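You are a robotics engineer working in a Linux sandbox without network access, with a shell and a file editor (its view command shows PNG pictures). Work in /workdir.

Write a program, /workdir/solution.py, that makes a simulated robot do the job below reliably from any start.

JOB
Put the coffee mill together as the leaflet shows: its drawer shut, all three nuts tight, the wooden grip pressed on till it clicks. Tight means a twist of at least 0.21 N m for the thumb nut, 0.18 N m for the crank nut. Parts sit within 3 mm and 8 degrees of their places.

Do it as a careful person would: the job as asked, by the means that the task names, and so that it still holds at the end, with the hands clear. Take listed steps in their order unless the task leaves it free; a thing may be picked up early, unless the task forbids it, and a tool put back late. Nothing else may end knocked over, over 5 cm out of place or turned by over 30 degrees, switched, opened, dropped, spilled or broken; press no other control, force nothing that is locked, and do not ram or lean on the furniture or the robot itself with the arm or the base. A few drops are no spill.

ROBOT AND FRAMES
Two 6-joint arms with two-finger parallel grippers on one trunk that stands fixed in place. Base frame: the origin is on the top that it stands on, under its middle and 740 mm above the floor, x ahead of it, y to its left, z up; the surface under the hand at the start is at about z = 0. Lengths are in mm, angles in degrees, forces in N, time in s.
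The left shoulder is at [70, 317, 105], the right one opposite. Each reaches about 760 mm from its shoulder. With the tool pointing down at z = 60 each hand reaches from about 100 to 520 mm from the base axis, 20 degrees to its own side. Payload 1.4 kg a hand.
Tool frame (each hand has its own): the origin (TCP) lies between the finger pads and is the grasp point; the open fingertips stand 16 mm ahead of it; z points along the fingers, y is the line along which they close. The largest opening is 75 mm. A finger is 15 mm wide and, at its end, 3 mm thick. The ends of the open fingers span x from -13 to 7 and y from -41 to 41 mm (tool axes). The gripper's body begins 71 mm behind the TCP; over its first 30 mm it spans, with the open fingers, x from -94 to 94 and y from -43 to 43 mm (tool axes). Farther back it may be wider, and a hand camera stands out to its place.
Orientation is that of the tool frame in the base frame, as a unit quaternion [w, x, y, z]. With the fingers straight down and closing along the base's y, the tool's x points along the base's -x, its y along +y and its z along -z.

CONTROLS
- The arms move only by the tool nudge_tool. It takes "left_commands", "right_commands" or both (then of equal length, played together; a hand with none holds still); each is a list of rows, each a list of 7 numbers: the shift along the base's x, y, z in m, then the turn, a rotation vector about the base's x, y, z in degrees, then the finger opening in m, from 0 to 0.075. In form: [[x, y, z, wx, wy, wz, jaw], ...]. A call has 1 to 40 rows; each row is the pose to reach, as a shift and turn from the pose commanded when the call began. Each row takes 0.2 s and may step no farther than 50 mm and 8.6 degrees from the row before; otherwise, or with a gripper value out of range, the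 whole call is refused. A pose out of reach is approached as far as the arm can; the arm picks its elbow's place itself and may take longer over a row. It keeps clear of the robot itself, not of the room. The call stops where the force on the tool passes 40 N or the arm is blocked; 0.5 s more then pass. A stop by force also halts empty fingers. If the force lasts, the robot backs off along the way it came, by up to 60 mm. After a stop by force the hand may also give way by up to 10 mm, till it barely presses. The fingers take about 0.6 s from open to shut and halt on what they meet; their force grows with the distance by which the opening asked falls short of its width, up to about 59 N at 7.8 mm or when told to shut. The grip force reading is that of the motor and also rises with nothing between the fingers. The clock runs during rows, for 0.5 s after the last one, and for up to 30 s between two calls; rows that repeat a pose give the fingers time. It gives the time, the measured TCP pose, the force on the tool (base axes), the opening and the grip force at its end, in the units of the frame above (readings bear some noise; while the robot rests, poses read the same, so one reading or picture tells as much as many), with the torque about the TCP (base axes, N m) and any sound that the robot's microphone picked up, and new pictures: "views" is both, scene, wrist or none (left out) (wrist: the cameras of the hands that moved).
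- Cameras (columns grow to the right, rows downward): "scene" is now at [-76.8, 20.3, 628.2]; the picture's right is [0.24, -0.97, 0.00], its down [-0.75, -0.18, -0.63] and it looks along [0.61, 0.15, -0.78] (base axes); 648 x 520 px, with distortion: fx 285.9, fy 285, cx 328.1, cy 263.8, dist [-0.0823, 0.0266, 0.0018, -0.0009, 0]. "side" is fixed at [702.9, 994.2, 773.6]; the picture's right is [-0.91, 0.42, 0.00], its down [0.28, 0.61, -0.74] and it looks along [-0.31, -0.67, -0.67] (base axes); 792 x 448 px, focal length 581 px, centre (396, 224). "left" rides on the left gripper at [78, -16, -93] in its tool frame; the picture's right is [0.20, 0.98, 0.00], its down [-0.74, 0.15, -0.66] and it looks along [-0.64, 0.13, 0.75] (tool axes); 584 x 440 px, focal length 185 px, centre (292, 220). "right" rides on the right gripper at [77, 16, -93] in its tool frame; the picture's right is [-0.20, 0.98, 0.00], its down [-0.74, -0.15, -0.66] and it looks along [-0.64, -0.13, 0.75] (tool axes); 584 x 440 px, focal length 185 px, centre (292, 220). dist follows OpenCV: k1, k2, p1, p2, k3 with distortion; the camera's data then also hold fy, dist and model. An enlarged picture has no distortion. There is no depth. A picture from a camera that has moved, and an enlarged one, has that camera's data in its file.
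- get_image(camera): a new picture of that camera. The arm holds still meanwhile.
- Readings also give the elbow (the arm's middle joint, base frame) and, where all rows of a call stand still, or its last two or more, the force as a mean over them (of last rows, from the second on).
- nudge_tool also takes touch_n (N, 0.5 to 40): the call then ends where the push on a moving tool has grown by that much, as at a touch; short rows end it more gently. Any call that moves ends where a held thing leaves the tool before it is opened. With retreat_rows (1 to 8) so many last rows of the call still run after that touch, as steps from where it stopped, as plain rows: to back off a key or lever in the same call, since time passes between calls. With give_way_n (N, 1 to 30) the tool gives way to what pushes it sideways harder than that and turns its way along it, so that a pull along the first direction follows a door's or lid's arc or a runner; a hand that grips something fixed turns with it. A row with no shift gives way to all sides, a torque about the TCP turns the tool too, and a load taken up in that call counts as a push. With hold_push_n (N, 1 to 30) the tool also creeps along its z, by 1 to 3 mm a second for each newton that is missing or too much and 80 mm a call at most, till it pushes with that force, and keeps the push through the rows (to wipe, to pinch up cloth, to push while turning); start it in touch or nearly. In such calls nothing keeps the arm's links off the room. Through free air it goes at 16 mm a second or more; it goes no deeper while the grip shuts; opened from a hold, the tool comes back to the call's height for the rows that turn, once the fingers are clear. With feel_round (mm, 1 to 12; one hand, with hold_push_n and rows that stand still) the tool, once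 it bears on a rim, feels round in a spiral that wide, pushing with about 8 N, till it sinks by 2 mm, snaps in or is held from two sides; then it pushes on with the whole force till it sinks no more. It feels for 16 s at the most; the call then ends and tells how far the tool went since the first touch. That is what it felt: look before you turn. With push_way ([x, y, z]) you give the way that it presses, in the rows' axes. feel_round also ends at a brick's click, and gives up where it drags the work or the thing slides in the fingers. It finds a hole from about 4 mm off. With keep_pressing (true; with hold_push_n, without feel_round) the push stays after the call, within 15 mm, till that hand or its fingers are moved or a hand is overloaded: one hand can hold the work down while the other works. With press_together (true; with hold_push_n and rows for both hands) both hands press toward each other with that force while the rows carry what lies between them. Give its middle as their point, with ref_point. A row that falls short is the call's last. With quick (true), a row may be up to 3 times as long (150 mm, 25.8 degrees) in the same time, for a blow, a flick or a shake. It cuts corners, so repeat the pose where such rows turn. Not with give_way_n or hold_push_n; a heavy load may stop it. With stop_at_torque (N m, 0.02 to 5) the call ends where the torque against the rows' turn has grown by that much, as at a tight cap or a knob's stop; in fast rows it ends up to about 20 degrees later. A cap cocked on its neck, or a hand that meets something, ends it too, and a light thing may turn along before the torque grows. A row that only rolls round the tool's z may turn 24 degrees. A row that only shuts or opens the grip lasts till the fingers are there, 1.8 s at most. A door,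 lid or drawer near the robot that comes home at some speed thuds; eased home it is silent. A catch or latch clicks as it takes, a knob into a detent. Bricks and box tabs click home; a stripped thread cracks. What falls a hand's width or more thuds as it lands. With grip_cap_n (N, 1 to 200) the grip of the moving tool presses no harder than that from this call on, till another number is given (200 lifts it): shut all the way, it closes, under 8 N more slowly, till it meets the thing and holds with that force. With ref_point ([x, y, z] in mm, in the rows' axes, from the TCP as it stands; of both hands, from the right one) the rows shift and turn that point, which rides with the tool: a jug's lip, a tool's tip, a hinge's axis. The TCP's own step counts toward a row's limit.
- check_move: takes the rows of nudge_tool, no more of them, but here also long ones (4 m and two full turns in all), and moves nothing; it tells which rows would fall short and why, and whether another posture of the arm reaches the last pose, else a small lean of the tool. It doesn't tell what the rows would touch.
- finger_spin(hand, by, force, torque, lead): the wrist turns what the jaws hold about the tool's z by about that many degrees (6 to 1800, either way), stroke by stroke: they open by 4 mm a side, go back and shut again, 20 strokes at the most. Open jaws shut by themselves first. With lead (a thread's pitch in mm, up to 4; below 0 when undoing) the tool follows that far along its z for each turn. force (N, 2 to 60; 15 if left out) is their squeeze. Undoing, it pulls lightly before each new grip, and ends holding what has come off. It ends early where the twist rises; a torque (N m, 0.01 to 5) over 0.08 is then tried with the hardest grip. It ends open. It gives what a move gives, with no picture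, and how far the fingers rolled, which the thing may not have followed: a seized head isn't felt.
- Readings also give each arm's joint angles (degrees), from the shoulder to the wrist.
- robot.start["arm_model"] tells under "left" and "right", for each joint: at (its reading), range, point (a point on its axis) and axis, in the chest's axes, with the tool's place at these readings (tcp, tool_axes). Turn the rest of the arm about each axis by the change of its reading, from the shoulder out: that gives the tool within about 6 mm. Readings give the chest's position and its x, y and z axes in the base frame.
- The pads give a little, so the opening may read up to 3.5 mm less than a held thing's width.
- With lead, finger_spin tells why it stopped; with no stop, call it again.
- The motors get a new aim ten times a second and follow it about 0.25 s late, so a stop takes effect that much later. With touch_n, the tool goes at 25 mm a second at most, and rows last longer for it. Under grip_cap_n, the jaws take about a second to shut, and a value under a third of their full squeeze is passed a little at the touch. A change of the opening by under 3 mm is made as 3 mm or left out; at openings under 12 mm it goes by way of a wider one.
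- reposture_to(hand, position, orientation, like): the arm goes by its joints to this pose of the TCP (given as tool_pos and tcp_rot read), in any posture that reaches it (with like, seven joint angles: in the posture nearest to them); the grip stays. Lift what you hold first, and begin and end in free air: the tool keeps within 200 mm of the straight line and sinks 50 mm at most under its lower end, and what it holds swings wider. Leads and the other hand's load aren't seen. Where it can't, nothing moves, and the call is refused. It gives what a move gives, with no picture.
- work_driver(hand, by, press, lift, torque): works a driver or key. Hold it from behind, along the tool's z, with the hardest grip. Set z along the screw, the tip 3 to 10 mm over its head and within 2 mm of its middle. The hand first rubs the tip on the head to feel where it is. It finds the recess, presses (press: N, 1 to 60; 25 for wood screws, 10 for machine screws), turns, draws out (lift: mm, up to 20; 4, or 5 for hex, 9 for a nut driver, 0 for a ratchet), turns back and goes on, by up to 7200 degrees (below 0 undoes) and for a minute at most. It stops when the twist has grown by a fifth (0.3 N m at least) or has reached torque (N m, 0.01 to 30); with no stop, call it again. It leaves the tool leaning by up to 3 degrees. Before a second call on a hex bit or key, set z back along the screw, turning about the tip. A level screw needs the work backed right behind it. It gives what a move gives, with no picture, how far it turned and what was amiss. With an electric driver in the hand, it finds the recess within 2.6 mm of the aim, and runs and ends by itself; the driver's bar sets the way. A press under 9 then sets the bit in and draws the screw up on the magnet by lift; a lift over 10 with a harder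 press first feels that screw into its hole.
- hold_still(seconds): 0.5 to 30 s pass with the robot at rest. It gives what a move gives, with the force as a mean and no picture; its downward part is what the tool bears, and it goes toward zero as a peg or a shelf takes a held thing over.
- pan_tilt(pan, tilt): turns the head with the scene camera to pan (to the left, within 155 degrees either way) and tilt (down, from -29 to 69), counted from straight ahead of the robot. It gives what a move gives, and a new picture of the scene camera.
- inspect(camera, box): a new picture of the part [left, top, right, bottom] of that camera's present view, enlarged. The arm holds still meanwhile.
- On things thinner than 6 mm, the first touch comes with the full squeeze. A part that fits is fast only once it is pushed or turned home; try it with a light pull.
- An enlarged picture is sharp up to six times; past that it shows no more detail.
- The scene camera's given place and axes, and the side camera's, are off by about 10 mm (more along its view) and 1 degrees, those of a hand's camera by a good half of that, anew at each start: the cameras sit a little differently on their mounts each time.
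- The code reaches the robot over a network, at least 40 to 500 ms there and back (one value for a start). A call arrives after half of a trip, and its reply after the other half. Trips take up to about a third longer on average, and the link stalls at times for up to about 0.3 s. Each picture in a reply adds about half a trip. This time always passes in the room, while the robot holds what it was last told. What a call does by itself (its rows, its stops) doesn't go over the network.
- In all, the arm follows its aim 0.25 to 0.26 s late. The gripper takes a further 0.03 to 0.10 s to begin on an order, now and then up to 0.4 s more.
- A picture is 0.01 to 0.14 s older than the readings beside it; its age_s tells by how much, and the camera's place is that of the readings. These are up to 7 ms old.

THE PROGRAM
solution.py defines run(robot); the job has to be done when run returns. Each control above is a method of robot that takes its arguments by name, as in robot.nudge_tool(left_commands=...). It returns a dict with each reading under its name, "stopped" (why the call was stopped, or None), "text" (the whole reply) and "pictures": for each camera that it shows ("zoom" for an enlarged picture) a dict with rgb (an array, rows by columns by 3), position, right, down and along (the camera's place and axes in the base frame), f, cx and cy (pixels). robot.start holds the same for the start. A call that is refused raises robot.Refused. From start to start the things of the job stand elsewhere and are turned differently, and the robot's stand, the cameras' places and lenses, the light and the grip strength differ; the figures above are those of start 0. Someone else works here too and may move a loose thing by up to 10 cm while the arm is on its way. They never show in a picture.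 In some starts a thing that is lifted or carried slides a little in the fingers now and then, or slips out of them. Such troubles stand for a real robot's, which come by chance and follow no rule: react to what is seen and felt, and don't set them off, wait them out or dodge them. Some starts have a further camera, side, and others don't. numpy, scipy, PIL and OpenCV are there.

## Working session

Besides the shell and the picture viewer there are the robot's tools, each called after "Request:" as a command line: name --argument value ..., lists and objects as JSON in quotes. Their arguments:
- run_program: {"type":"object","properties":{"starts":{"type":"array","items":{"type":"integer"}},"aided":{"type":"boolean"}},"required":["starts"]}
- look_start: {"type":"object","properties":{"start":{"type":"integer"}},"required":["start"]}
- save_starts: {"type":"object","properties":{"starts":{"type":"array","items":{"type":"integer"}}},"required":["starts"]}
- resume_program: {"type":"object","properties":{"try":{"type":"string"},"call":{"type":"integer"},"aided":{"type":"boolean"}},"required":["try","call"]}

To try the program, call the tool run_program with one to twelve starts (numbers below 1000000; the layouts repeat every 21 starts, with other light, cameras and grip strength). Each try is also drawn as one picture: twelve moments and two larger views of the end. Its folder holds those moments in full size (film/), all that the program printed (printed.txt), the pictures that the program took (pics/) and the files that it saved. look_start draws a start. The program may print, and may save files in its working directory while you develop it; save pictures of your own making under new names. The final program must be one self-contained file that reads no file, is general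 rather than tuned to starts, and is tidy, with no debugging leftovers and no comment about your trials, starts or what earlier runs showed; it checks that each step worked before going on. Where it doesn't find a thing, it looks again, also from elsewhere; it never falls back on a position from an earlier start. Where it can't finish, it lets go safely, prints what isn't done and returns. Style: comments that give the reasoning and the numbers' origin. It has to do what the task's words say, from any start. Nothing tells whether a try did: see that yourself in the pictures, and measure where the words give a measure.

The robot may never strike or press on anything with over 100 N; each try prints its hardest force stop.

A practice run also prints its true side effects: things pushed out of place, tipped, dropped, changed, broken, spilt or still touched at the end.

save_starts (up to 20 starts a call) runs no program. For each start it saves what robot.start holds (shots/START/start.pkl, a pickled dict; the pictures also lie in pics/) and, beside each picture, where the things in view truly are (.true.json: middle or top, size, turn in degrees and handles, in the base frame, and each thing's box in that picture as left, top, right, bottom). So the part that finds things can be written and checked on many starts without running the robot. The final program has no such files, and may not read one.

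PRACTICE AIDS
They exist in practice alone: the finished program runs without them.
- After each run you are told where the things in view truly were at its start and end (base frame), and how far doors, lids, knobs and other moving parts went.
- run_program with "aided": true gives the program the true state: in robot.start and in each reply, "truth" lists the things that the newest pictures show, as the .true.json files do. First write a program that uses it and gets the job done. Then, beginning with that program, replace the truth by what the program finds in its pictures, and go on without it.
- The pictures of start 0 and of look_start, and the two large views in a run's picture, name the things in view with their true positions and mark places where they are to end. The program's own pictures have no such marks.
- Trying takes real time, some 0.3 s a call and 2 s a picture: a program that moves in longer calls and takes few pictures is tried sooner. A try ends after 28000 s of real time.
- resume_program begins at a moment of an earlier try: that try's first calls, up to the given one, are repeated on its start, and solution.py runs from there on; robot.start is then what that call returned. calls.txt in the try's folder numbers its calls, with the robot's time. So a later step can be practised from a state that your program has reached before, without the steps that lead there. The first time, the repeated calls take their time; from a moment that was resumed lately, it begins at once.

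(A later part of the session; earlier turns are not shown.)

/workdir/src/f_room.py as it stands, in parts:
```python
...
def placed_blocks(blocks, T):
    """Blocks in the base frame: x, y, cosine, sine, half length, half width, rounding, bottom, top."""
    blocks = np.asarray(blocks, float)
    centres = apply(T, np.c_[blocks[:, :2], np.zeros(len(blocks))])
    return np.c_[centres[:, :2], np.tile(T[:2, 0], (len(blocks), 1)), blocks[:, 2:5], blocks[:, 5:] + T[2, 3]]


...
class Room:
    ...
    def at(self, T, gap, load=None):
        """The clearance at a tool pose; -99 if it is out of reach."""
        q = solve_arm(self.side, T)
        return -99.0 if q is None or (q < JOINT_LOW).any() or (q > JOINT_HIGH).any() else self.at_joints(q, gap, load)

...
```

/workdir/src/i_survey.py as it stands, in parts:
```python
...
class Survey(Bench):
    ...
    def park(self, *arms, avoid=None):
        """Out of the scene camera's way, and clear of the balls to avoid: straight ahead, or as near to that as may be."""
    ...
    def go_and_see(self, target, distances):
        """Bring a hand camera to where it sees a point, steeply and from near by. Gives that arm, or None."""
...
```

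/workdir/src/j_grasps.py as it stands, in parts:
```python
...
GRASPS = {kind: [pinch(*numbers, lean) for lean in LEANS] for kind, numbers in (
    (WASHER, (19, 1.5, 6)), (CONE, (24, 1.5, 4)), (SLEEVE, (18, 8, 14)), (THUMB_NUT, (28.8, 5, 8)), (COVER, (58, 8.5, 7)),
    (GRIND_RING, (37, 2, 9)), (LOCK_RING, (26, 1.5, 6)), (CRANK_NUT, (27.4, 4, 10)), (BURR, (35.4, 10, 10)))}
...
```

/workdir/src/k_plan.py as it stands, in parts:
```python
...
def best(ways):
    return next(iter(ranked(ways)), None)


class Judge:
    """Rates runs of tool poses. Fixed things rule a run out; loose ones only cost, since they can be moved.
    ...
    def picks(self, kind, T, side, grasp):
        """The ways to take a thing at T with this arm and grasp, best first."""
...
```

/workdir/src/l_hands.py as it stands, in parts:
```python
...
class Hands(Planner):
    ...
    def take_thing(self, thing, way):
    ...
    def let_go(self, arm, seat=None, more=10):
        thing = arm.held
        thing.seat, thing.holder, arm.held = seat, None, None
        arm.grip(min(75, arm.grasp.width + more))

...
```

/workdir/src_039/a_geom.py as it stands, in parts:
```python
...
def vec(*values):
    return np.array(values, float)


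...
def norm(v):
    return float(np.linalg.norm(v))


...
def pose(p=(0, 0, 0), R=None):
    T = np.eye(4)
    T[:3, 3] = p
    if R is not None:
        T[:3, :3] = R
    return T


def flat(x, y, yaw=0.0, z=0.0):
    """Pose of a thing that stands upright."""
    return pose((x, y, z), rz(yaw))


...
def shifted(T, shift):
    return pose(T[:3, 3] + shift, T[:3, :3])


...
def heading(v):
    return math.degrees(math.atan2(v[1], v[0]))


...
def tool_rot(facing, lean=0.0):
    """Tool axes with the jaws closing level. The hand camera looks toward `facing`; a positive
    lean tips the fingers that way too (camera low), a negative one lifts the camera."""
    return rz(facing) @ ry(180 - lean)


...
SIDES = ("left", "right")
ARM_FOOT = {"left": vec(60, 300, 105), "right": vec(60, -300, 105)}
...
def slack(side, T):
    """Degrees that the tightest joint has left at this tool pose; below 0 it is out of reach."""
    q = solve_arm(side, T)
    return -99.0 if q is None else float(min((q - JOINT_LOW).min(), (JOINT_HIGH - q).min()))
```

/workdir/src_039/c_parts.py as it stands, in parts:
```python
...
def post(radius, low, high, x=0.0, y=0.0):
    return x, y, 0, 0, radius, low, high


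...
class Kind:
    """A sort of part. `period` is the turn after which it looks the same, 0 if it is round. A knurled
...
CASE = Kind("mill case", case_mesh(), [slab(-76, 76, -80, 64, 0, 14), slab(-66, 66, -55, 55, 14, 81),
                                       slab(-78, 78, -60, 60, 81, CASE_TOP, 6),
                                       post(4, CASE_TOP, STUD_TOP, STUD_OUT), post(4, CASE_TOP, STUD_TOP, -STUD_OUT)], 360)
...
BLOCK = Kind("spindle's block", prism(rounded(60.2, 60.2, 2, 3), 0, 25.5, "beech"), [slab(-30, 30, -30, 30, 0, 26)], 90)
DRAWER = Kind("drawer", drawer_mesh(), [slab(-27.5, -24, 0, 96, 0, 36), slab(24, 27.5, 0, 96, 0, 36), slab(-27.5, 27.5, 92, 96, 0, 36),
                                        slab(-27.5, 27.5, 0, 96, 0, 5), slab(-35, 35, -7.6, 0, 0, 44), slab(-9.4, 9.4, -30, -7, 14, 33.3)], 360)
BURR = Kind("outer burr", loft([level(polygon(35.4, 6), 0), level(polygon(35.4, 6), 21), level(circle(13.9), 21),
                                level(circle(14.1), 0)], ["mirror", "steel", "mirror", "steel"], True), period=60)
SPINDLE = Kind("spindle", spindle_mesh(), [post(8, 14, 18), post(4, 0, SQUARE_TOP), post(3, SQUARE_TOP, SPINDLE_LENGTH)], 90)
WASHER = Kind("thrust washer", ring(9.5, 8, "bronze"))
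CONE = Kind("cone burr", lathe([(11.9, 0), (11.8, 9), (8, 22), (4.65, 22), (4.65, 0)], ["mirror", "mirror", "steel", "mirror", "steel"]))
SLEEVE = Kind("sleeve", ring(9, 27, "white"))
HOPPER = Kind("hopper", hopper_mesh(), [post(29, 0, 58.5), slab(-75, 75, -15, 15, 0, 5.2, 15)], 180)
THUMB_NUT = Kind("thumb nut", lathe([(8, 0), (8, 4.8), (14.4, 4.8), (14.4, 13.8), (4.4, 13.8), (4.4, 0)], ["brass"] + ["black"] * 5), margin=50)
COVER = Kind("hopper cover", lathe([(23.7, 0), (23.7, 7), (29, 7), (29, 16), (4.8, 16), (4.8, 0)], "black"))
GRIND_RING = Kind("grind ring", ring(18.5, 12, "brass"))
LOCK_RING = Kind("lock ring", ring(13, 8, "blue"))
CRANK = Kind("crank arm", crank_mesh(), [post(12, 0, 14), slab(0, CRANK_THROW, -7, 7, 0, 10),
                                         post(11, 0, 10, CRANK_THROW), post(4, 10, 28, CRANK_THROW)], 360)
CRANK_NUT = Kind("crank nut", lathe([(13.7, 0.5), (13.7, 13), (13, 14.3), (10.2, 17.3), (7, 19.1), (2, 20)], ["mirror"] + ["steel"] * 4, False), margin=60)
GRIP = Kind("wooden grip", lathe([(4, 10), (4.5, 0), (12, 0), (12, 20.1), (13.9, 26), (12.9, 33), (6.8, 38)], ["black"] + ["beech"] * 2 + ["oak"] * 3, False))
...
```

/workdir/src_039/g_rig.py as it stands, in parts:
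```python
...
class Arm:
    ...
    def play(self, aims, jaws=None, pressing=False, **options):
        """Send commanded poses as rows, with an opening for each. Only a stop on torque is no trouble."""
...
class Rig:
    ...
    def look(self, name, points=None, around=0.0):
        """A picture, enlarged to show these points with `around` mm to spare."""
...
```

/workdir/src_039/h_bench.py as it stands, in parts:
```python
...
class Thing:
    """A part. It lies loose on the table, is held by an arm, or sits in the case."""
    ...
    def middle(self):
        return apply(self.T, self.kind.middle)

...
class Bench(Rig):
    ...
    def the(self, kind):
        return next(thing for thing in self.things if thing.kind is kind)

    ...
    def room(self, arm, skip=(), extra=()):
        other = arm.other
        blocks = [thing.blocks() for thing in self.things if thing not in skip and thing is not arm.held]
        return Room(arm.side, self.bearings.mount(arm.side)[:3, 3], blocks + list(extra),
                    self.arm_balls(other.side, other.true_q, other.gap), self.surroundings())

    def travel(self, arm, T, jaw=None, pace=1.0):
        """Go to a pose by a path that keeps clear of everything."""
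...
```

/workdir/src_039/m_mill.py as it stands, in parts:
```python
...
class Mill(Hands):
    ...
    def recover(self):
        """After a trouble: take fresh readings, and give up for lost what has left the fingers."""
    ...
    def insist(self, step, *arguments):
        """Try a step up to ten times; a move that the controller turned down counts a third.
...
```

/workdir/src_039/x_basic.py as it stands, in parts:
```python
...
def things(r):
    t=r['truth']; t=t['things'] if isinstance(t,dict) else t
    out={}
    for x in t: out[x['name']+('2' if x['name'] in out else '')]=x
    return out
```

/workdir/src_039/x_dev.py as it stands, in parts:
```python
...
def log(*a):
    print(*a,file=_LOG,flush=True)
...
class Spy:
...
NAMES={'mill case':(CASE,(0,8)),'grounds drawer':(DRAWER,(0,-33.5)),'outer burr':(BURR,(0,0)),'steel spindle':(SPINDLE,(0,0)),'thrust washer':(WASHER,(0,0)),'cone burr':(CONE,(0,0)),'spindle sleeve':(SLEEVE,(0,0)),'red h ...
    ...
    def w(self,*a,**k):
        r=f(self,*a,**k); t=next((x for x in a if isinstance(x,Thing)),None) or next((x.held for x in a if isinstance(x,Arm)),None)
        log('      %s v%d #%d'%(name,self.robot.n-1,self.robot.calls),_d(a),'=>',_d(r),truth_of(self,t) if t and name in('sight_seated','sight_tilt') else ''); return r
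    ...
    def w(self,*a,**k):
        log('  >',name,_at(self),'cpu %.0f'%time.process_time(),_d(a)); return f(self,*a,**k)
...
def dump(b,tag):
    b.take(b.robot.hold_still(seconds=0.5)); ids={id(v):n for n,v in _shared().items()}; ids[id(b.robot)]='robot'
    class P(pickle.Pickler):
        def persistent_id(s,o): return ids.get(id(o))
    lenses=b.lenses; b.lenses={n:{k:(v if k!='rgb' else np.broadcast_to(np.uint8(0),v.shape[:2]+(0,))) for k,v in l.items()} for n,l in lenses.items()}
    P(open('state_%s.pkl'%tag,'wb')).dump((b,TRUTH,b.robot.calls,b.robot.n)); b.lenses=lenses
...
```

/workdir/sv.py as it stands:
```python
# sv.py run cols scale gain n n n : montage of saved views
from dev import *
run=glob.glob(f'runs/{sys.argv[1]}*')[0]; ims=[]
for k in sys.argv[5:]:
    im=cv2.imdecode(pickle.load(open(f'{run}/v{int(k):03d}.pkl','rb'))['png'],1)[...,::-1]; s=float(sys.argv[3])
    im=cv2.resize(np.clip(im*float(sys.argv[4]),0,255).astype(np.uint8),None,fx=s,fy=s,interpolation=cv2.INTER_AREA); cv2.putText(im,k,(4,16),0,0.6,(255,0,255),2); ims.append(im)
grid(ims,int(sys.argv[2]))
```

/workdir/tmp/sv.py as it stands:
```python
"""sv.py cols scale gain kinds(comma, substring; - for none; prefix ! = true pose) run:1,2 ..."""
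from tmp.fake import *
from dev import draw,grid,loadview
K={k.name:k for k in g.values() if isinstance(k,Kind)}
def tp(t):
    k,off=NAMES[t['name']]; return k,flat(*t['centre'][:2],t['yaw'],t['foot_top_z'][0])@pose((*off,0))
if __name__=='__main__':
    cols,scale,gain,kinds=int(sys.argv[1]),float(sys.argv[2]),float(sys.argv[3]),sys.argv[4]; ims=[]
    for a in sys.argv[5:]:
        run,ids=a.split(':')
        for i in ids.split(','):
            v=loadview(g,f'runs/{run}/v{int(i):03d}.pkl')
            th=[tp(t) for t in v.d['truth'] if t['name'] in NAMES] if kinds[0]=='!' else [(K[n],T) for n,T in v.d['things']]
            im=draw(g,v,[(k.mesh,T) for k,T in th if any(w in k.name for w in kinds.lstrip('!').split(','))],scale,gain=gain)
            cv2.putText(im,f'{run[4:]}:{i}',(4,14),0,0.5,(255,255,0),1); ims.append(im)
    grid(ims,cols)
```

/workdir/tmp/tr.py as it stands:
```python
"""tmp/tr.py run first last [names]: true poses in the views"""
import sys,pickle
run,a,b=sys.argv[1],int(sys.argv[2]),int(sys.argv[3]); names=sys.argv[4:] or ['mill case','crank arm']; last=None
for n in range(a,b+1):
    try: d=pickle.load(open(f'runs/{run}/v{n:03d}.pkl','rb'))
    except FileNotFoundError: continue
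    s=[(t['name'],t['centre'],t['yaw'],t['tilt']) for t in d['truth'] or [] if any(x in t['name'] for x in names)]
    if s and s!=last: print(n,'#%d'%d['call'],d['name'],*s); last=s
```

View /workdir/tmp/a.png

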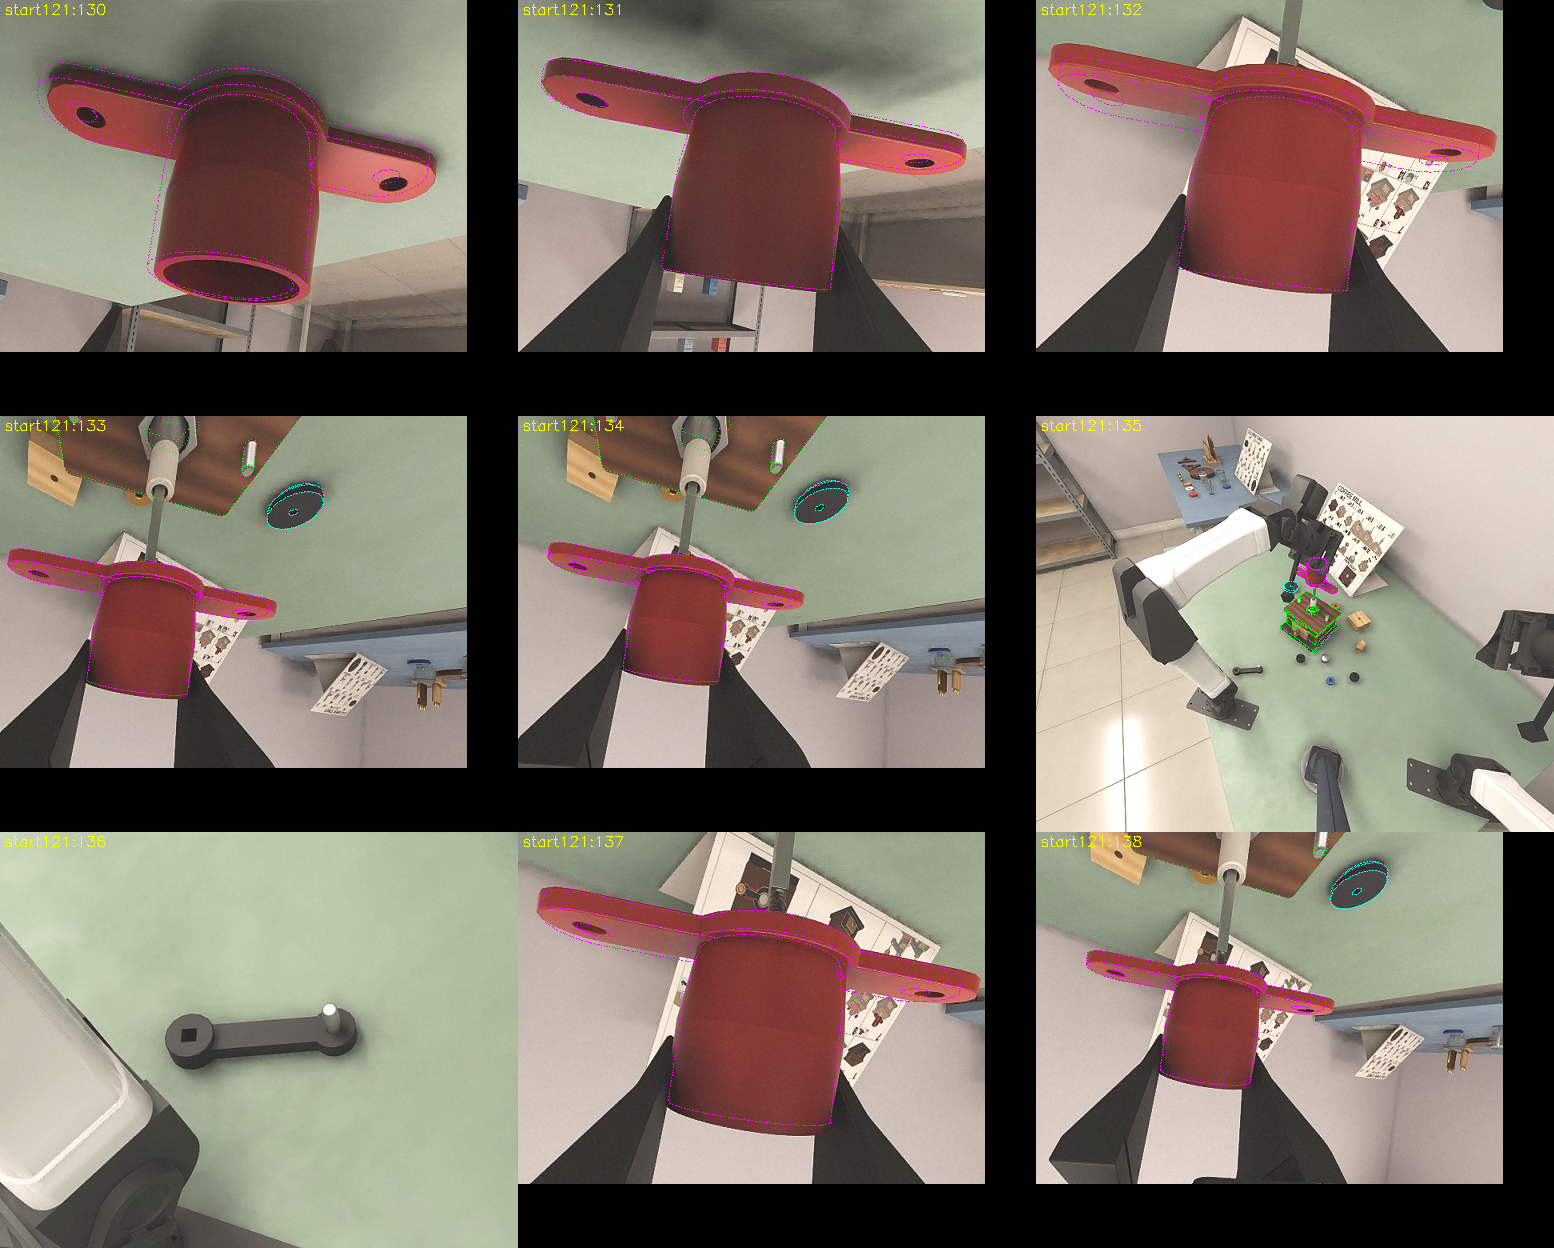

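```bash
cd /workdir && ./lg 042_start115 "STEP 7" 2>&1| head -48; echo; ./lg 042_start108 "STEP 12" 2>&1| head -60
```

```text
STEP 7 put the thrust washer on #153 225s cpu 29 real 305
 > take_thing #155 225s cpu 30 thrust washer way(left lean 20 w19 score -0 extra blk [])
 TROUBLE #156 225s the arm would meet the robot ['fit', 'put_on', 'fetch', 'shift', 'w', 'take_thing', 'begin']
 > take_thing #156 225s cpu 31 thrust washer way(right lean 41 w19 score -8 extra blk [])
 TROUBLE #158 231s the arm would meet the robot ['fit', 'put_on', 'fetch', 'shift', 'w', 'take_thing', 'begin']
 > take_thing #158 231s cpu 32 thrust washer way(left lean 33 w19 score -16 extra blk [])
 TROUBLE #160 231s the arm would meet the robot ['fit', 'put_on', 'fetch', 'shift', 'w', 'take_thing', 'begin']
 > take_thing #160 231s cpu 36 thrust washer way(left lean 0 w19 score 2 extra blk [])
 TROUBLE #161 231s the arm would meet the robot ['fit', 'put_on', 'fetch', 'shift', 'w', 'take_thing', 'begin']
 > take_thing #161 231s cpu 40 thrust washer way(left lean 16 w19 score 0 extra blk [])
 TROUBLE #162 231s the arm would meet the robot ['fit', 'put_on', 'fetch', 'shift', 'w', 'take_thing', 'begin']
 > take_thing #162 231s cpu 43 thrust washer way(left lean 8 w19 score 1 extra blk [])
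 TROUBLE #163 231s the arm would meet the robot ['fit', 'put_on', 'fetch', 'shift', 'w', 'take_thing', 'begin']
 > take_thing #163 231s cpu 47 thrust washer way(left lean 8 w19 score 2 extra blk [])
 TROUBLE #164 231s the arm would meet the robot ['fit', 'put_on', 'fetch', 'shift', 'w', 'take_thing', 'begin']
 > take_thing #164 231s cpu 51 thrust washer way(left lean 9 w19 score -1 extra blk [])
 TROUBLE #165 231s the arm would meet the robot ['fit', 'put_on', 'fetch', 'shift', 'w', 'take_thing', 'begin']
 > take_thing #165 231s cpu 55 thrust washer way(right lean 41 w19 score -1 extra blk [])
 TROUBLE #166 231s the arm would meet the robot ['fit', 'put_on', 'fetch', 'shift', 'w', 'take_thing', 'begin']
 > take_thing #166 231s cpu 58 thrust washer way(left lean 8 w19 score -0 extra blk [])
 TROUBLE #167 231s the arm would meet the robot ['fit', 'put_on', 'fetch', 'shift', 'w', 'take_thing', 'begin']
 > take_thing #167 231s cpu 62 thrust washer way(left lean 8 w19 score -1 extra blk [])
 TROUBLE #168 231s the arm would meet the robot ['fit', 'put_on', 'fetch', 'shift', 'w', 'take_thing', 'begin']
 > take_thing #168 231s cpu 66 thrust washer way(right lean 42 w19 score -4 extra blk [])
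 TROUBLE #169 231s the arm would meet the robot ['fit', 'put_on', 'fetch', 'shift', 'w', 'take_thing', 'begin']
 > take_thing #169 231s cpu 70 thrust washer way(right lean 36 w19 score -5 extra blk [])
 TROUBLE #170 231s the arm would meet the robot ['fit', 'put_on', 'fetch', 'shift', 'w', 'take_thing', 'begin']
 > take_thing #170 231s cpu 74 thrust washer way(left lean 20 w19 score -2 extra blk [])
 TROUBLE #171 231s the arm would meet the robot ['fit', 'put_on', 'fetch', 'shift', 'w', 'take_thing', 'begin']
 > take_thing #171 231s cpu 79 thrust washer way(left lean 29 w19 score -4 extra blk [])
 TROUBLE #172 231s the arm would meet the robot ['fit', 'put_on', 'fetch', 'shift', 'w', 'take_thing', 'begin']
 > take_thing #172 231s cpu 84 thrust washer way(left lean 15 w19 score -1 extra blk [])
 TROUBLE #173 231s the arm would meet the robot ['fit', 'put_on', 'fetch', 'shift', 'w', 'take_thing', 'begin']
 > take_thing #173 231s cpu 88 thrust washer way(left lean 15 w19 score -2 extra blk [])
 TROUBLE #174 231s the arm would meet the robot ['fit', 'put_on', 'fetch', 'shift', 'w', 'take_thing', 'begin']
 > take_thing #174 231s cpu 93 thrust washer way(left lean 16 w19 score -6 extra blk [])
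 TROUBLE #175 231s the arm would meet the robot ['fit', 'put_on', 'fetch', 'shift', 'w', 'take_thing', 'begin']
 > take_thing #175 231s cpu 98 thrust washer way(left lean 29 w19 score -8 extra blk [])
 TROUBLE #176 231s the arm would meet the robot ['fit', 'put_on', 'fetch', 'shift', 'w', 'take_thing', 'begin']
 > take_thing #176 231s cpu 103 thrust washer way(left lean 27 w19 score -3 extra blk [])
 TROUBLE #177 231s the arm would meet the robot ['fit', 'put_on', 'fetch', 'shift', 'w', 'take_thing', 'begin']
 > take_thing #177 231s cpu 109 thrust washer way(right lean 48 w19 score -7 extra blk [])
 TROUBLE #178 231s the arm would meet the robot ['fit', 'put_on', 'fetch', 'shift', 'w', 'take_thing', 'begin']
 > take_thing #178 231s cpu 114 thrust washer way(right lean 47 w19 score -8 extra blk [])
 TROUBLE #179 231s the arm would meet the robot ['fit', 'put_on', 'fetch', 'shift', 'w', 'take_thing', 'begin']
 > take_thing #179 231s cpu 119 thrust washer way(left lean 33 w19 score -7 extra blk [])
 TROUBLE #180 231s the arm would meet the robot ['fit', 'put_on', 'fetch', 'shift', 'w', 'take_thing', 'begin']
 > take_thing #180 231s cpu 123 thrust washer way(left lean 27 w19 score -12 extra blk [])

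STEP 12 tighten the second thumb nut #414 624s cpu 46 real 979
 > take_thing #415 624s cpu 47 thumb nut way(left lean 15 w29 score 20 extra blk [])
 sight_loose v126 #417 thumb nut left => fit(0.71 n284 s1.0 [-1.9 -2.2 0.8 0. -0. -2.1]) 
 sight_held v127 #422 left => fit(0.76 n250 s1.1 [-0.1 0.6 0.2 0.5 -0.4 0.1]) 
 > put_down #422 638s cpu 48 way(left lean 15 w29 score 20 extra blk [])
 !! #423 643s nudge_tool stopped in row 20 (left hand): the held thing left the tool; the commanded pose is now the measured one ["left joints allow a turn about the tool
 TROUBLE #423 643s stopped in row 20 (left hand): the held thing left the tool; the commanded pose is now the measured one ['fasten_thumb_nut', 'fasten', 'put_on', 'fetch
 FOUND thumb nut [ 587.7 -318.5 6.9] 0 v133
 > take_thing #431 645s cpu 49 thumb nut way(right lean 41 w29 score 20 extra blk [])
 sight_loose v134 #434 thumb nut right => fit(0.60 n269 s2.0 [-6.3 -6.1 -5.5 -0.1 -0.1 0.7]) 
 sight_held v135 #438 right => fit(0.47 n249 s1.4 [0. 0.8 0.3 0. 0.8 0.1]) 
 sight_held v136 #441 right => fit(0.48 n247 s0.6 [-0.2 0.1 0.2 1. -0.3 -0.1]) 
 > feel_in #442 667s cpu 50 right
 sink #448 False [ 59.6 0.9 107. ] -> [ 57.7 1.5 106.4] short 4.0 F [1.6, 2.0, 4.1]
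 sink #455 False [ 58.2 -0.4 107. ] -> [ 56.5 1. 106.7] short 4.3 F [2.1, 3.1, 4.1]
 sink #459 False [ 61.4 -2.2 106.2] -> [ 61.6 -2. 105.3] short 3.0 F [1.2, 1.2, 6.1]
 sink #464 False [ 59.1 0.8 106.6] -> [ 56.7 1.7 106.3] short 3.9 F [1.2, 2.2, 5.0]
 sink #470 False [ 62.7 -0.7 106.5] -> [ 62.2 -1.1 104.8] short 2.5 F [1.5, 2.1, 6.2]
 sink #474 False [ 59.2 -0.6 106.9] -> [ 57.3 1.3 106.6] short 4.2 F [0.9, 0.0, 3.2]
 sink #478 False [ 56.9 2.3 106.8] -> [ 55.3 4. 106.2] short 3.8 F [1.3, 4.1, 5.5]
 sink #485 False [ 60.7 1.9 106.9] -> [ 58.7 2.7 106.4] short 4.0 F [0.8, 3.4, 4.2]
 > screw #490 731s cpu 51 thumb nut way(right lean 41 w29 score 37 extra 120 blk []) None
 TROUBLE #495 742s the fingers lost the thumb nut ['fasten_thumb_nut', 'fasten', 'w', 'screw']
 > screw #501 749s cpu 51 thumb nut way(right lean 47 w29 score 37 extra 120 blk []) None
 TROUBLE #506 760s the fingers lost the thumb nut ['fasten_thumb_nut', 'fasten', 'w', 'screw']
 > screw #512 766s cpu 52 thumb nut way(right lean 47 w29 score 36 extra 120 blk []) None
 TROUBLE #517 777s the fingers lost the thumb nut ['fasten_thumb_nut', 'fasten', 'w', 'screw']
 > screw #523 783s cpu 53 thumb nut way(right lean 47 w29 score 36 extra 120 blk []) None
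 TROUBLE #528 795s the fingers lost the thumb nut ['fasten_thumb_nut', 'fasten', 'w', 'screw']
 > screw #534 801s cpu 53 thumb nut way(right lean 41 w29 score 35 extra 120 blk []) None
 TROUBLE #539 813s the fingers lost the thumb nut ['fasten_thumb_nut', 'fasten', 'w', 'screw']
 > screw #544 818s cpu 54 thumb nut way(right lean 47 w29 score 34 extra 120 blk []) None
 TROUBLE #549 830s the fingers lost the thumb nut ['fasten_thumb_nut', 'fasten', 'w', 'screw']
 > screw #554 836s cpu 54 thumb nut way(right lean 41 w29 score 34 extra 120 blk []) None
 TROUBLE #559 847s the fingers lost the thumb nut ['fasten_thumb_nut', 'fasten', 'w', 'screw']
 > screw #565 854s cpu 55 thumb nut way(right lean 47 w29 score 33 extra 120 blk []) None
 TROUBLE #570 866s the fingers lost the thumb nut ['fasten_thumb_nut', 'fasten', 'w', 'screw']
 > screw #577 875s cpu 55 thumb nut way(right lean 35 w29 score 32 extra 100 blk []) None
 TROUBLE #582 886s the fingers lost the thumb nut ['fasten_thumb_nut', 'fasten', 'w', 'screw']
FAILED #582 886s the fingers lost the thumb nut
END drawer TRUE [ 0.3 -56.5 14. ] yaw 0 tilt 0
END outer burr TRUE [-0.1 -0. 81. ] yaw -60 tilt 0
END spindle TRUE [ 0.9 0. 65. ] yaw 0 tilt 0
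END cone burr TRUE [ 0.9 0. 93. ] yaw -54 tilt 0
END sleeve TRUE [ 0.9 0. 115. ] yaw 137 tilt 0
END thumb nut TRUE [-59.1 -0. 95. ] yaw 102 tilt 0
END thrust washer TRUE [ 0.9 0. 85. ] yaw -37 tilt 0
END hopper TRUE [ 0.8 1. 89. ] yaw 0 tilt 0
END thumb nut TRUE [60.9 0.1 95. ] yaw -162 tilt 180
FINISHED #588 893s rss 196 cpu 55 real 1426
```

```bash
cd /workdir && sed -n '/    def check_seat/,/    def reach_crank/p' src/m_mill.py | head -170
```

```text
    def check_seat(self, thing, arm):
        """See a part on its seat. Unseen it may just be hidden, unless it turns up on the table."""
        if self.sight_seated(thing, arm.side, (1, 1, 2), (1, 1, 2)):
            return
        self.park(arm)
        if self.sight_seated(thing, "scene", (1, 1, 2), (1, 1, 2)):
            return
        thing.unsure = True
        self.search("scene", (thing.kind,), toppled=True)
        for other in [other for other in self.things if other.faint and other.loose]:
            self.confirm(other)
        thing.unsure = thing.kind not in self.missing()
        if thing.unsure:
            self.things.remove(thing)
            raise Trouble(f"the {thing.kind.name} has fallen off")

    def fit_crank(self):
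        """Of the four ways in which it fits the spindle's square, the leaflet's is liked best,
        provided that the nut and the grip can then be put on."""
        C, first = self.bearings.case(), yaw_of(self.the(SPINDLE).seat)
        spans = {crank: self.crank_span(C, crank) for crank in wrap(first + np.arange(0, 360, 90))}
        worth = {crank: span / 4 + (span >= 50) * (100 + 100 * (abs(crank) < 45)) for crank, span in spans.items()}

        def find_ways():
            ways = []
            for crank, bonus in worth.items():
                for way in self.fitting_ways(CRANK, self.bearings.case(), [seat_of(CRANK, crank)]):
                    way.score += bonus
                    ways.append(way)
            return ranked(ways)

        self.fit(CRANK, find_ways)

    def set_crank(self, seat):
        grip = self.seated(GRIP)
        if grip:
            grip.seat = seat @ inv(self.the(CRANK).seat) @ grip.seat
        self.the(CRANK).seat = seat

    def sight_crank(self, name):
        """It turns freely, and droops by some 4 degrees until its nut is tight."""
        for turn in (5, 20):
            fit = self.sight_seated(self.the(CRANK), name, 1.0, (2, 2, turn))
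            if fit:
                self.set_crank(inv(self.bearings.case()) @ fit.T)
                return True
        return False

    def reach_crank(self, way):
```

```bash
cd /workdir && ./lg 042_start115 "STEP 7" 2>&1| grep -v "would meet the robot\|take_thing.*#1[5-9]" | head -42; echo; ./lg 042_start111 "STEP 8" 2>&1| grep -v "confirm\|forget\|FOUND\|sight_loose" | head -24; ./lg 042_start111 "STEP 8" 2>&1| grep  "confirm\|forget\|FOUND\|sight_loose" | head -24; echo; ./lg 042_start113 "STEP 8" 2>&1| head -60
```

```text
STEP 7 put the thrust washer on #153 225s cpu 29 real 305
 > rake #181 231s cpu 130 thrust washer way(left lean 10 w0 score 13 extra blk [])
 > rake #182 231s cpu 137 thrust washer way(right lean 50 w0 score 13 extra blk [])
 > rake #183 231s cpu 143 thrust washer way(left lean 30 w0 score 13 extra blk [])
 > rake #184 231s cpu 150 thrust washer way(right lean 30 w0 score 12 extra blk [])
 > rake #185 231s cpu 157 thrust washer way(left lean 10 w0 score 12 extra blk [])
 > rake #186 231s cpu 164 thrust washer way(left lean 10 w0 score 12 extra blk [])
 > rake #187 231s cpu 172 thrust washer way(left lean 10 w0 score 11 extra blk [])
 > rake #188 231s cpu 179 thrust washer way(left lean 10 w0 score 11 extra blk [])
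 > rake #189 231s cpu 186 thrust washer way(left lean 30 w0 score 10 extra blk [])
 > rake #190 231s cpu 193 thrust washer way(left lean 10 w0 score 10 extra blk [])
 > rake #191 231s cpu 200 thrust washer way(left lean 30 w0 score 9 extra blk [])
 > rake #192 231s cpu 208 thrust washer way(left lean 10 w0 score 8 extra blk [])
 > rake #193 231s cpu 216 thrust washer way(left lean 10 w0 score 7 extra blk [])
 > rake #196 231s cpu 224 thrust washer way(left lean 50 w0 score 7 extra blk [])
 > rake #197 231s cpu 233 thrust washer way(left lean 10 w0 score 6 extra blk [])
 > rake #198 231s cpu 241 thrust washer way(left lean 10 w0 score 6 extra blk [])
 > rake #199 231s cpu 250 thrust washer way(left lean 10 w0 score 6 extra blk [])
 > rake #200 231s cpu 259 thrust washer way(left lean 30 w0 score 6 extra blk [])
 > rake #201 231s cpu 268 thrust washer way(left lean 30 w0 score 5 extra blk [])
 > rake #202 231s cpu 277 thrust washer way(left lean 10 w0 score 3 extra blk [])
 > rake #205 231s cpu 287 thrust washer way(left lean 30 w0 score 3 extra blk [])
 > rake #207 231s cpu 296 thrust washer way(left lean 30 w0 score 3 extra blk [])
 > rake #208 231s cpu 306 thrust washer way(left lean 50 w0 score 3 extra blk [])
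 sight_loose v75 #214 thrust washer left => fit(0.64 n361 s2.0 [-2.2 -2.5 1.7 -0.1 0. -0.3]) 
 sight_loose v76 #222 thrust washer left => fit(0.73 n307 s2.4 [15. 7.2 1.6 -0.2 0. -3.1]) 
 > take_thing #222 538s cpu 309 thrust washer way(right lean 41 w19 score 7 extra blk [])
 sight_loose v77 #227 thrust washer right => None 
 > forget #227 552s cpu 309 thrust washer
 TROUBLE #227 552s the thrust washer isn't where it was ['fit', 'put_on', 'fetch', 'shift', 'w', 'take_thing', 'approach']
 > find_all #234 561s cpu 310 
 FOUND thrust washer [ 69.9 183. 4. ] 0 v83
 > take_thing #236 561s cpu 312 thrust washer way(right lean 35 w19 score 1 extra blk [])
 > take_thing #237 561s cpu 313 thrust washer way(right lean 41 w19 score -2 extra blk [])
 sight_loose v84 #241 thrust washer right => None 
 > forget #241 570s cpu 314 thrust washer
 TROUBLE #241 570s the thrust washer isn't where it was ['fit', 'put_on', 'fetch', 'shift', 'w', 'take_thing', 'approach']
 > find_all #248 579s cpu 314 
 FOUND thrust washer [ 69.9 183. 4. ] 0 v90
 > take_thing #250 579s cpu 316 thrust washer way(right lean 28 w19 score -7 extra blk [])
 > take_thing #251 579s cpu 317 thrust washer way(right lean 41 w19 score -8 extra blk [])
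 sight_loose v91 #255 thrust washer right => None 

STEP 8 put the cone burr on #332 451s cpu 47 real 630
 > take_thing #335 451s cpu 47 cone burr way(right lean 41 w24 score 13 extra blk [])
 sight_held v105 #345 right => fit(0.60 n222 s1.2 [ 0.3 0.4 0.7 -0.7 -0.6 -0.3]) 
 !! #346 470s nudge_tool None ['left hand out of reach, approached as far as the arm can: row 8 (row 8: the arm would meet the other arm; short by 10.0 mm and 4.0 degrees
 TROUBLE #346 470s the arm would meet the robot ['fit', 'put_on', 'fetch', 'begin', 'park', 'travel', 'follow', 'glide', 'play']
 !! #351 473s nudge_tool None ['left hand out of reach, approached as far as the arm can: row 1 (row 1: the arm would meet the other arm; short by 3.0 mm and 1.0 degrees)
 !! #352 476s nudge_tool stopped in row 9 (right hand): the held thing left the tool; the commanded pose is now the measured one ["right joints allow a turn about the too
 TROUBLE #352 476s stopped in row 9 (right hand): the held thing left the tool; the commanded pose is now the measured one ['fit', 'put_on', 'travel', 'follow', 'glide', 
 > find_all #367 484s cpu 50 
 !! #450 548s nudge_tool None ["right hand out of reach, approached as far as the arm can: row 40 (row 40: the arm would meet the robot's body; short by 4.0 mm and 1.0 de
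 !! #451 549s nudge_tool None ["right hand out of reach, approached as far as the arm can: row 1 (row 1: the arm would meet the robot's body; short by 13.0 mm and 5.0 deg
 !! #453 563s nudge_tool None ["left hand out of reach, approached as far as the arm can: row 15 (row 15: the arm would meet the robot's body; short by 27.0 mm and 0.0 de
 !! #485 588s nudge_tool None ["left hand out of reach, approached as far as the arm can: row 1 (row 1: the arm would meet the robot's body; short by 6.0 mm and 1.0 degre
 !! #593 690s nudge_tool None ["right hand out of reach, approached as far as the arm can: row 22 (row 22: the arm would meet the robot's body; short by 27.0 mm and 5.0 d
 TROUBLE #620 713s not found: cone burr ['check_things', 'w', 'find_all']
 > find_all #629 715s cpu 104 
 !! #699 780s nudge_tool None ["right hand out of reach, approached as far as the arm can: row 40 (row 40: the arm would meet the robot's body; short by 4.0 mm and 1.0 de
 !! #700 781s nudge_tool None ["right hand out of reach, approached as far as the arm can: row 1 (row 1: the arm would meet the robot's body; short by 13.0 mm and 5.0 deg
 !! #702 794s nudge_tool None ["left hand out of reach, approached as far as the arm can: row 15 (row 15: the arm would meet the robot's body; short by 25.0 mm and 0.0 de
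 !! #736 820s nudge_tool None ["left hand out of reach, approached as far as the arm can: row 1 (row 1: the arm would meet the robot's body; short by 7.0 mm and 1.0 degre
 !! #836 912s nudge_tool None ["right hand out of reach, approached as far as the arm can: row 22 (row 22: the arm would meet the robot's body; short by 26.0 mm and 4.0 d
 TROUBLE #865 935s not found: cone burr ['check_things', 'w', 'find_all']
 > find_all #876 946s cpu 154 
 !! #950 1005s nudge_tool None ['right hand out of reach, approached as far as the arm can: row 17 (row 17: joint 4 at its end (1 is at the shoulder); short by 6.0 mm and
 sight_loose v104 #340 cone burr right => fit(0.79 n432 s2.8 [-9.2 -0.4 4.9 0.6 0.4 -1.5]) 

STEP 8 put the cone burr on #232 331s cpu 42 real 467
 > take_thing #235 331s cpu 43 cone burr way(left lean 35 w24 score 17 extra blk [])
 sight_loose v97 #237 cone burr left => fit(0.67 n504 s1.5 [-0.1 -2.1 0.8 0. -0.3 0.7]) 
 sight_held v98 #241 left => fit(0.71 n418 s1.1 [-0.1 0.5 0.6 0. -0.2 0.1]) 
 !! #242 348s nudge_tool stopped in row 12 (left hand): the held thing left the tool; the commanded pose is now the measured one ["left joints allow a turn about the tool
 TROUBLE #242 348s stopped in row 12 (left hand): the held thing left the tool; the commanded pose is now the measured one ['fit', 'put_on', 'travel', 'follow', 'glide', 
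 > find_all #250 353s cpu 45 
 !! #296 394s nudge_tool None ["left hand out of reach, approached as far as the arm can: row 20 (row 20: the arm would meet the robot's body; short by 39.0 mm and 7.0 de
 !! #297 400s nudge_tool None ["right hand out of reach, approached as far as the arm can: row 30 (row 30: the arm would meet the robot's body; short by 25.0 mm and 0.0 d
 TROUBLE #547 608s not found: cone burr ['check_things', 'w', 'find_all']
 > find_all #554 611s cpu 98 
 !! #599 652s nudge_tool None ["left hand out of reach, approached as far as the arm can: row 20 (row 20: the arm would meet the robot's body; short by 40.0 mm and 7.0 de
 !! #600 659s nudge_tool None ["right hand out of reach, approached as far as the arm can: row 30 (row 30: the arm would meet the robot's body; short by 25.0 mm and 0.0 d
 TROUBLE #834 862s not found: cone burr ['check_things', 'w', 'find_all']
 > find_all #841 865s cpu 149 
 !! #887 907s nudge_tool None ["left hand out of reach, approached as far as the arm can: row 20 (row 20: the arm would meet the robot's body; short by 41.0 mm and 7.0 de
 !! #888 914s nudge_tool None ["right hand out of reach, approached as far as the arm can: row 30 (row 30: the arm would meet the robot's body; short by 25.0 mm and 0.0 d
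 FOUND cone burr [-1038.2 -1246.6 11. ] 0 v677
 > confirm #943 965s cpu 168 cone burr
 TROUBLE #943 965s the cone burr is out of reach ['fit', 'put_on', 'fetch', 'shift']
 TROUBLE #946 967s the cone burr is out of reach ['fit', 'put_on', 'fetch', 'shift']
 TROUBLE #949 970s the cone burr is out of reach ['fit', 'put_on', 'fetch', 'shift']
 TROUBLE #952 972s the cone burr is out of reach ['fit', 'put_on', 'fetch', 'shift']
 TROUBLE #955 974s the cone burr is out of reach ['fit', 'put_on', 'fetch', 'shift']
 TROUBLE #958 976s the cone burr is out of reach ['fit', 'put_on', 'fetch', 'shift']
 TROUBLE #961 978s the cone burr is out of reach ['fit', 'put_on', 'fetch', 'shift']
FAILED #961 978s the cone burr is out of reach
END drawer TRUE [ -0.3 -57.1 14. ] yaw -0 tilt 0
END spindle TRUE [-0.6 -0.2 65. ] yaw -179 tilt 0
END thrust washer TRUE [ 0.1 -0.9 85. ] yaw 164 tilt 0
END outer burr TRUE [-0.6 -0.2 81. ] yaw -119 tilt 0
FINISHED #967 985s rss 274 cpu 171 real 1817
```

```bash
cd /workdir && ./py tmp/tr.py 042_start111 105 125 cone 2>&1 | head -8; ./py tmp/tr.py 042_start113 98 112 cone 2>&1 | head -8;  ./py tmp/tr.py 042_start108 127 135 thumb 2>&1 | head -8; for r in 042_start1{08,11,13,16,20}; do echo $r; grep -B4 -A3 "left the tool" runs/$r/log.txt | grep -v "sight_case\|TROUBLE" | cut -c1-135 | grep "take_thing\|put_down\|left the tool\|FOUND"; done; grep -h "left the tool" runs/042_*/replies.txt | cut -c1-620 | head -3
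```

```text
105 #345 right ('cone burr', [158.0, 232.0, 39.0], 153.0, 0)
108 #355 scene ('cone burr', [184.0, 157.0, 11.0], 101.0, 105)
109 #356 scene ('cone burr', [176.0, 184.0, 11.0], -176.0, 105)
110 #357 scene ('cone burr', [203.0, 221.0, 11.0], 17.0, 105)
111 #358 scene ('cone burr', [234.0, 218.0, 11.0], 150.0, 105)
112 #359 scene ('cone burr', [256.0, 176.0, 11.0], -25.0, 105)
113 #360 scene ('cone burr', [241.0, 151.0, 11.0], 73.0, 105)
114 #361 scene ('cone burr', [199.0, 146.0, 11.0], -40.0, 105)
98 #241 left ('cone burr', [189.0, 153.0, 40.0], -93.0, 1)
99 #245 scene ('cone burr', [140.0, -58.0, 11.0], 30.0, 105)
127 #422 left ('thumb nut', [341.0, 269.0, 102.0], 11.0, 0) ('thumb nut', [458.0, 354.0, 38.0], -33.0, 0)
128 #426 scene ('thumb nut', [341.0, 269.0, 102.0], 11.0, 0) ('thumb nut', [597.0, -318.0, 8.0], 145.0, 180)
135 #438 right ('thumb nut', [341.0, 269.0, 102.0], 11.0, 0) ('thumb nut', [589.0, -320.0, 35.0], 144.0, 179)
042_start108
  > take_thing #415 624s cpu 47 thumb nut way(left lean 15 w29 score 20 extra  blk [])
  > put_down #422 638s cpu 48 way(left lean 15 w29 score 20 extra  blk [])
   !! #423 643s nudge_tool stopped in row 20 (left hand): the held thing left the tool; the commanded pose is now the measured one ["le
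      FOUND thumb nut [ 587.7 -318.5    6.9] 0 v133
  > take_thing #431 645s cpu 49 thumb nut way(right lean 41 w29 score 20 extra  blk [])
042_start111
  > take_thing #84 108s cpu 23 drawer way(left lean 30 w10 score 11 extra  blk [])
   !! #90 118s nudge_tool stopped in row 6 (left hand): the held thing left the tool; the commanded pose is now the measured one ["left
   !! #352 476s nudge_tool stopped in row 9 (right hand): the held thing left the tool; the commanded pose is now the measured one ["ri
042_start113
  > take_thing #150 222s cpu 35 outer burr way(left lean 15 w35 score 20 extra  blk [])
   !! #157 236s nudge_tool stopped in row 6 (left hand): the held thing left the tool; the commanded pose is now the measured one ["lef
      FOUND outer burr [474.9 354.4  10.5] 57 v71
  > take_thing #235 331s cpu 43 cone burr way(left lean 35 w24 score 17 extra  blk [])
   !! #242 348s nudge_tool stopped in row 12 (left hand): the held thing left the tool; the commanded pose is now the measured one ["le
042_start116
  > take_thing #65 101s cpu 19 drawer way(left lean 35 w55 score 15 extra  blk [])
   !! #72 120s nudge_tool stopped in row 27 (left hand): the held thing left the tool; the commanded pose is now the measured one ["lef
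      FOUND drawer [647.1 693.6  21.8] -43 v52
  > take_thing #623 1184s cpu 64 crank arm way(right lean 35 w14 score 18 extra  blk [])
  > put_down #631 1204s cpu 65 way(right lean 35 w14 score 16 extra  blk [])
   !! #632 1211s nudge_tool stopped in row 24 (right hand): the held thing left the tool; the commanded pose is now the measured one ["
      FOUND crank arm [305.4 -51.7  14. ] -30 v168
  > take_thing #641 1221s cpu 70 crank arm way(left lean 46 w24 score 14 extra  blk [])
042_start120
  > take_thing #73 128s cpu 18 drawer way(right lean 30 w10 score 12 extra  blk [])
   !! #80 143s nudge_tool stopped in row 7 (right hand): the held thing left the tool; the commanded pose is now the measured one ["rig
      FOUND drawer [348.1 106.   21.8] 91 v46
  > take_thing #86 146s cpu 21 drawer way(right lean 45 w10 score 12 extra  blk [])
  > take_thing #344 596s cpu 50 hopper way(right lean 45 w57 score 8 extra  blk [])
   !! #352 620s nudge_tool stopped in row 8 (right hand): the held thing left the tool; the commanded pose is now the measured one ["ri
      FOUND hopper [ 594.6 -517.2   29.1] 132 v144
  > take_thing #359 622s cpu 52 hopper way(right lean 45 w57 score 18 extra  blk [])
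   !! #367 644s nudge_tool stopped in row 6 (right hand): the held thing left the tool; the commanded pose is now the measured one ["ri
      FOUND hopper [ 628.  -480.3   29.1] 109 v151
#423 643.2 [1002] nudge_tool [26] ["left joints allow a turn about the tool's z of: [120.0, -120.0]", 'heard: thud, thud', 'stopped in row 20 (left hand): the held thing left the tool; the commanded pose is now the measured one'] ('left', [362.0, -39.9, 164.9], [-0.7, 0.2, -0.1], 0.0, 44.5, [50.4, 10.7, 0.0, 92.0, 33.8, 95.5, -0.1])
#90 118.3 [180] nudge_tool [6] ["left joints allow a turn about the tool's z of: [50.0, -190.0]", 'stopped in row 6 (left hand): the held thing left the tool; the commanded pose is now the measured one'] ('left', [455.5, 297.0, 81.1], [0.6, -0.2, -1.9], 0.0, 46.0, [-6.6, 21.7, 0.0, 89.3, 57.8, 60.6, -60.1])
#352 475.9 [668] nudge_tool [21] ["right joints allow a turn about the tool's z of: [150.0, -90.0]", 'stopped in row 9 (right hand): the held thing left the tool; the commanded pose is now the measured one'] ('right', [317.5, 69.9, 144.9], [-0.9, 0.1, 0.3], 0.0, 46.3, [50.7, 24.2, 0.0, 72.8, 56.4, 71.7, -24.6])
```

```bash
cd /workdir && ./py tmp/sv.py 4 0.6 1.1 "!washer" 042_start115:76,77,83,84,91 042_start108:133,134,135; ls tmp/a.png
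```

```text
tmp/a.png
```

View /workdir/tmp/a.png

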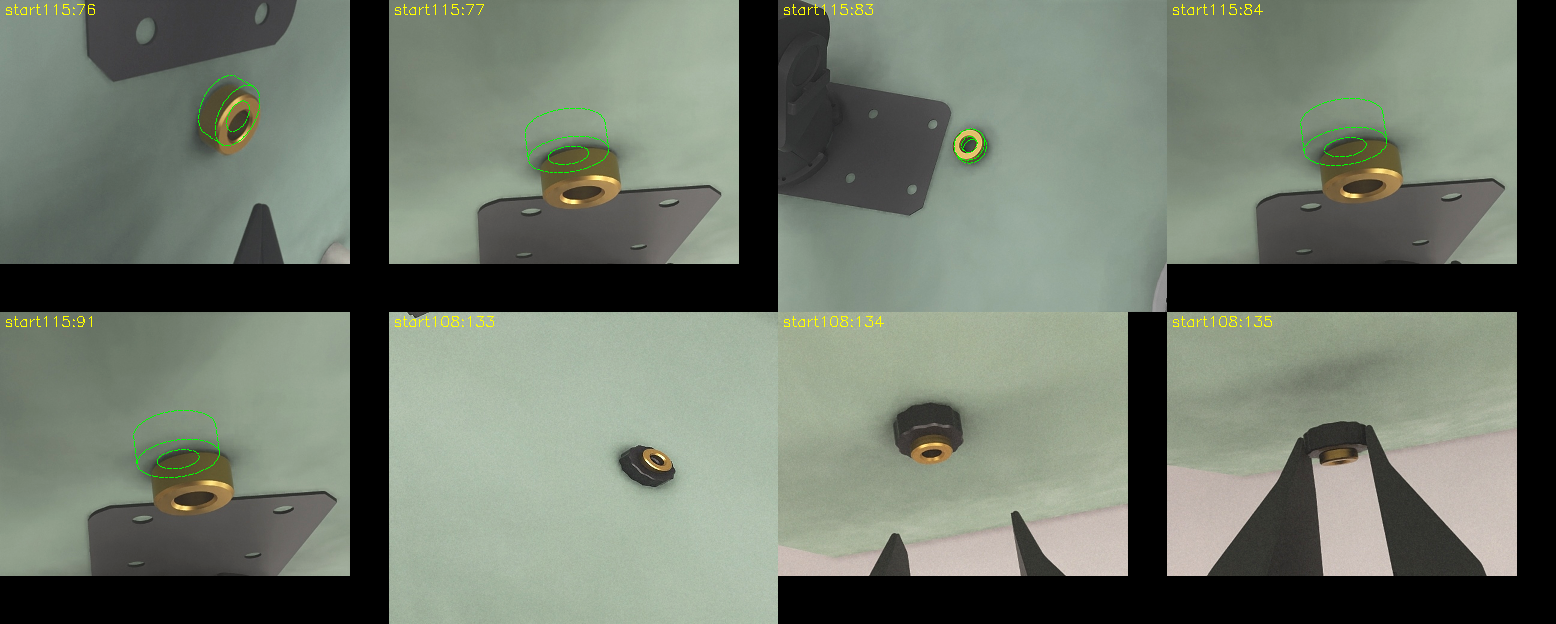

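```bash
cd /workdir && cat > tmp/x2.py <<'E'

def trs(b,kind):
    return [x for x in b.robot.truth or [] if x['name'] in NAMES and NAMES[x['name']][0] is kind]
def run(robot):
    b=Mill(Spy(robot)); b.insist(b.survey); dump(b,1); log('   state 1 call',b.robot.calls)
    dice=np.random.default_rng(int(b.the(CASE).middle[0]*10)); dropped=[]
    for kind in (SPINDLE,CRANK,COVER,THUMB_NUT,CRANK_NUT,CONE,SLEEVE,BURR,HOPPER,GRIND_RING,LOCK_RING,WASHER,GRIP,DRAWER):
        try:
            t=b.the(kind); J=Judge(b,[t])
            way=best(w for side in SIDES for gr in GRASPS[kind] for w in J.picks(kind,t.T,side,gr)[:1] if not w.blockers and not w.tight)
            if not way: log('NOWAY',kind.name); continue
            b.take_thing(t,way); arm=b.arms[way.side]
            spots=list(itertools.islice(b.spots(t,None,[arm.side]),6)); done=False
            for spot in spots:
                for _ in range(6):
                    lean=math.degrees(math.acos(-arm.T[2,2]))+dice.choice([0,15,30,-30,55,-55])
                    T=pose((*spot,dice.uniform(130,210)),tool_rot(heading(vec(*spot,0)-ARM_FOOT[arm.side]),lean))
                    if slack(arm.side,T)>3 and b.room(arm).at(T,75)>25: done=True; break
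                if done: break
            if done: b.travel(arm,T)
            p=t.middle; arm.held=t.holder=None; b.things.remove(t)
            arm.play([shifted(arm.aim,vec(0,12*k,8*k)) for k in (1,2,3)],min(75,arm.grasp.width+12))
            b.robot.hold_still(seconds=6); b.park(arm); b.look('scene')
            known=[o.middle for o in b.things if o.kind is kind]
            xs=[x for x in trs(b,kind) if all(norm(vec(*x['centre'])-m)>12 for m in known)]
            log('DROP',kind.name,p,[(x['centre'],x['yaw'],x['tilt']) for x in xs],'v%d'%(b.robot.n-1))
            if not xs: continue
            c=vec(*xs[0]['centre']); r=max(kind.radius,kind.height/2)
            dummy=Kind('dummy',BLOCK.mesh,[post(r,0,2*c[2]+5)]); 
            b.look('scene',c+np.outer((-r,r),X)+0*Y,25+r/2); log('   scene v%d'%(b.robot.n-1))
            if xs[0]['tilt']>15 or kind is GRIP:
                arm=b.go_and_see(c,(220,280,340))
                if arm: b.look(arm.side,c,30+r); log('   hand v%d'%(b.robot.n-1))
            o=Thing(kind,flat(*c[:2],xs[0]['yaw'])@pose(-kind.middle*(1,1,0)),b); o.blocks=lambda c=c,r=r:placed_blocks([post(r,0,2*c[2]+5)],flat(*c[:2])); o.kind=BLOCK
            b.things.append(o); dropped.append(o)
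        except Trouble as e:
            log('trouble',kind.name,e); b.recover()
            for arm in b.arms.values():
                if arm.held: b.let_go(arm)
        except StopIteration: log('gone',kind.name)
    b.park(); b.things=[t for t in b.things if t not in dropped]; b.look('scene'); dump(b,2); log('   state 2 call',b.robot.calls)
E
./mk tmp/x2.py
```

```text
(no output)
```

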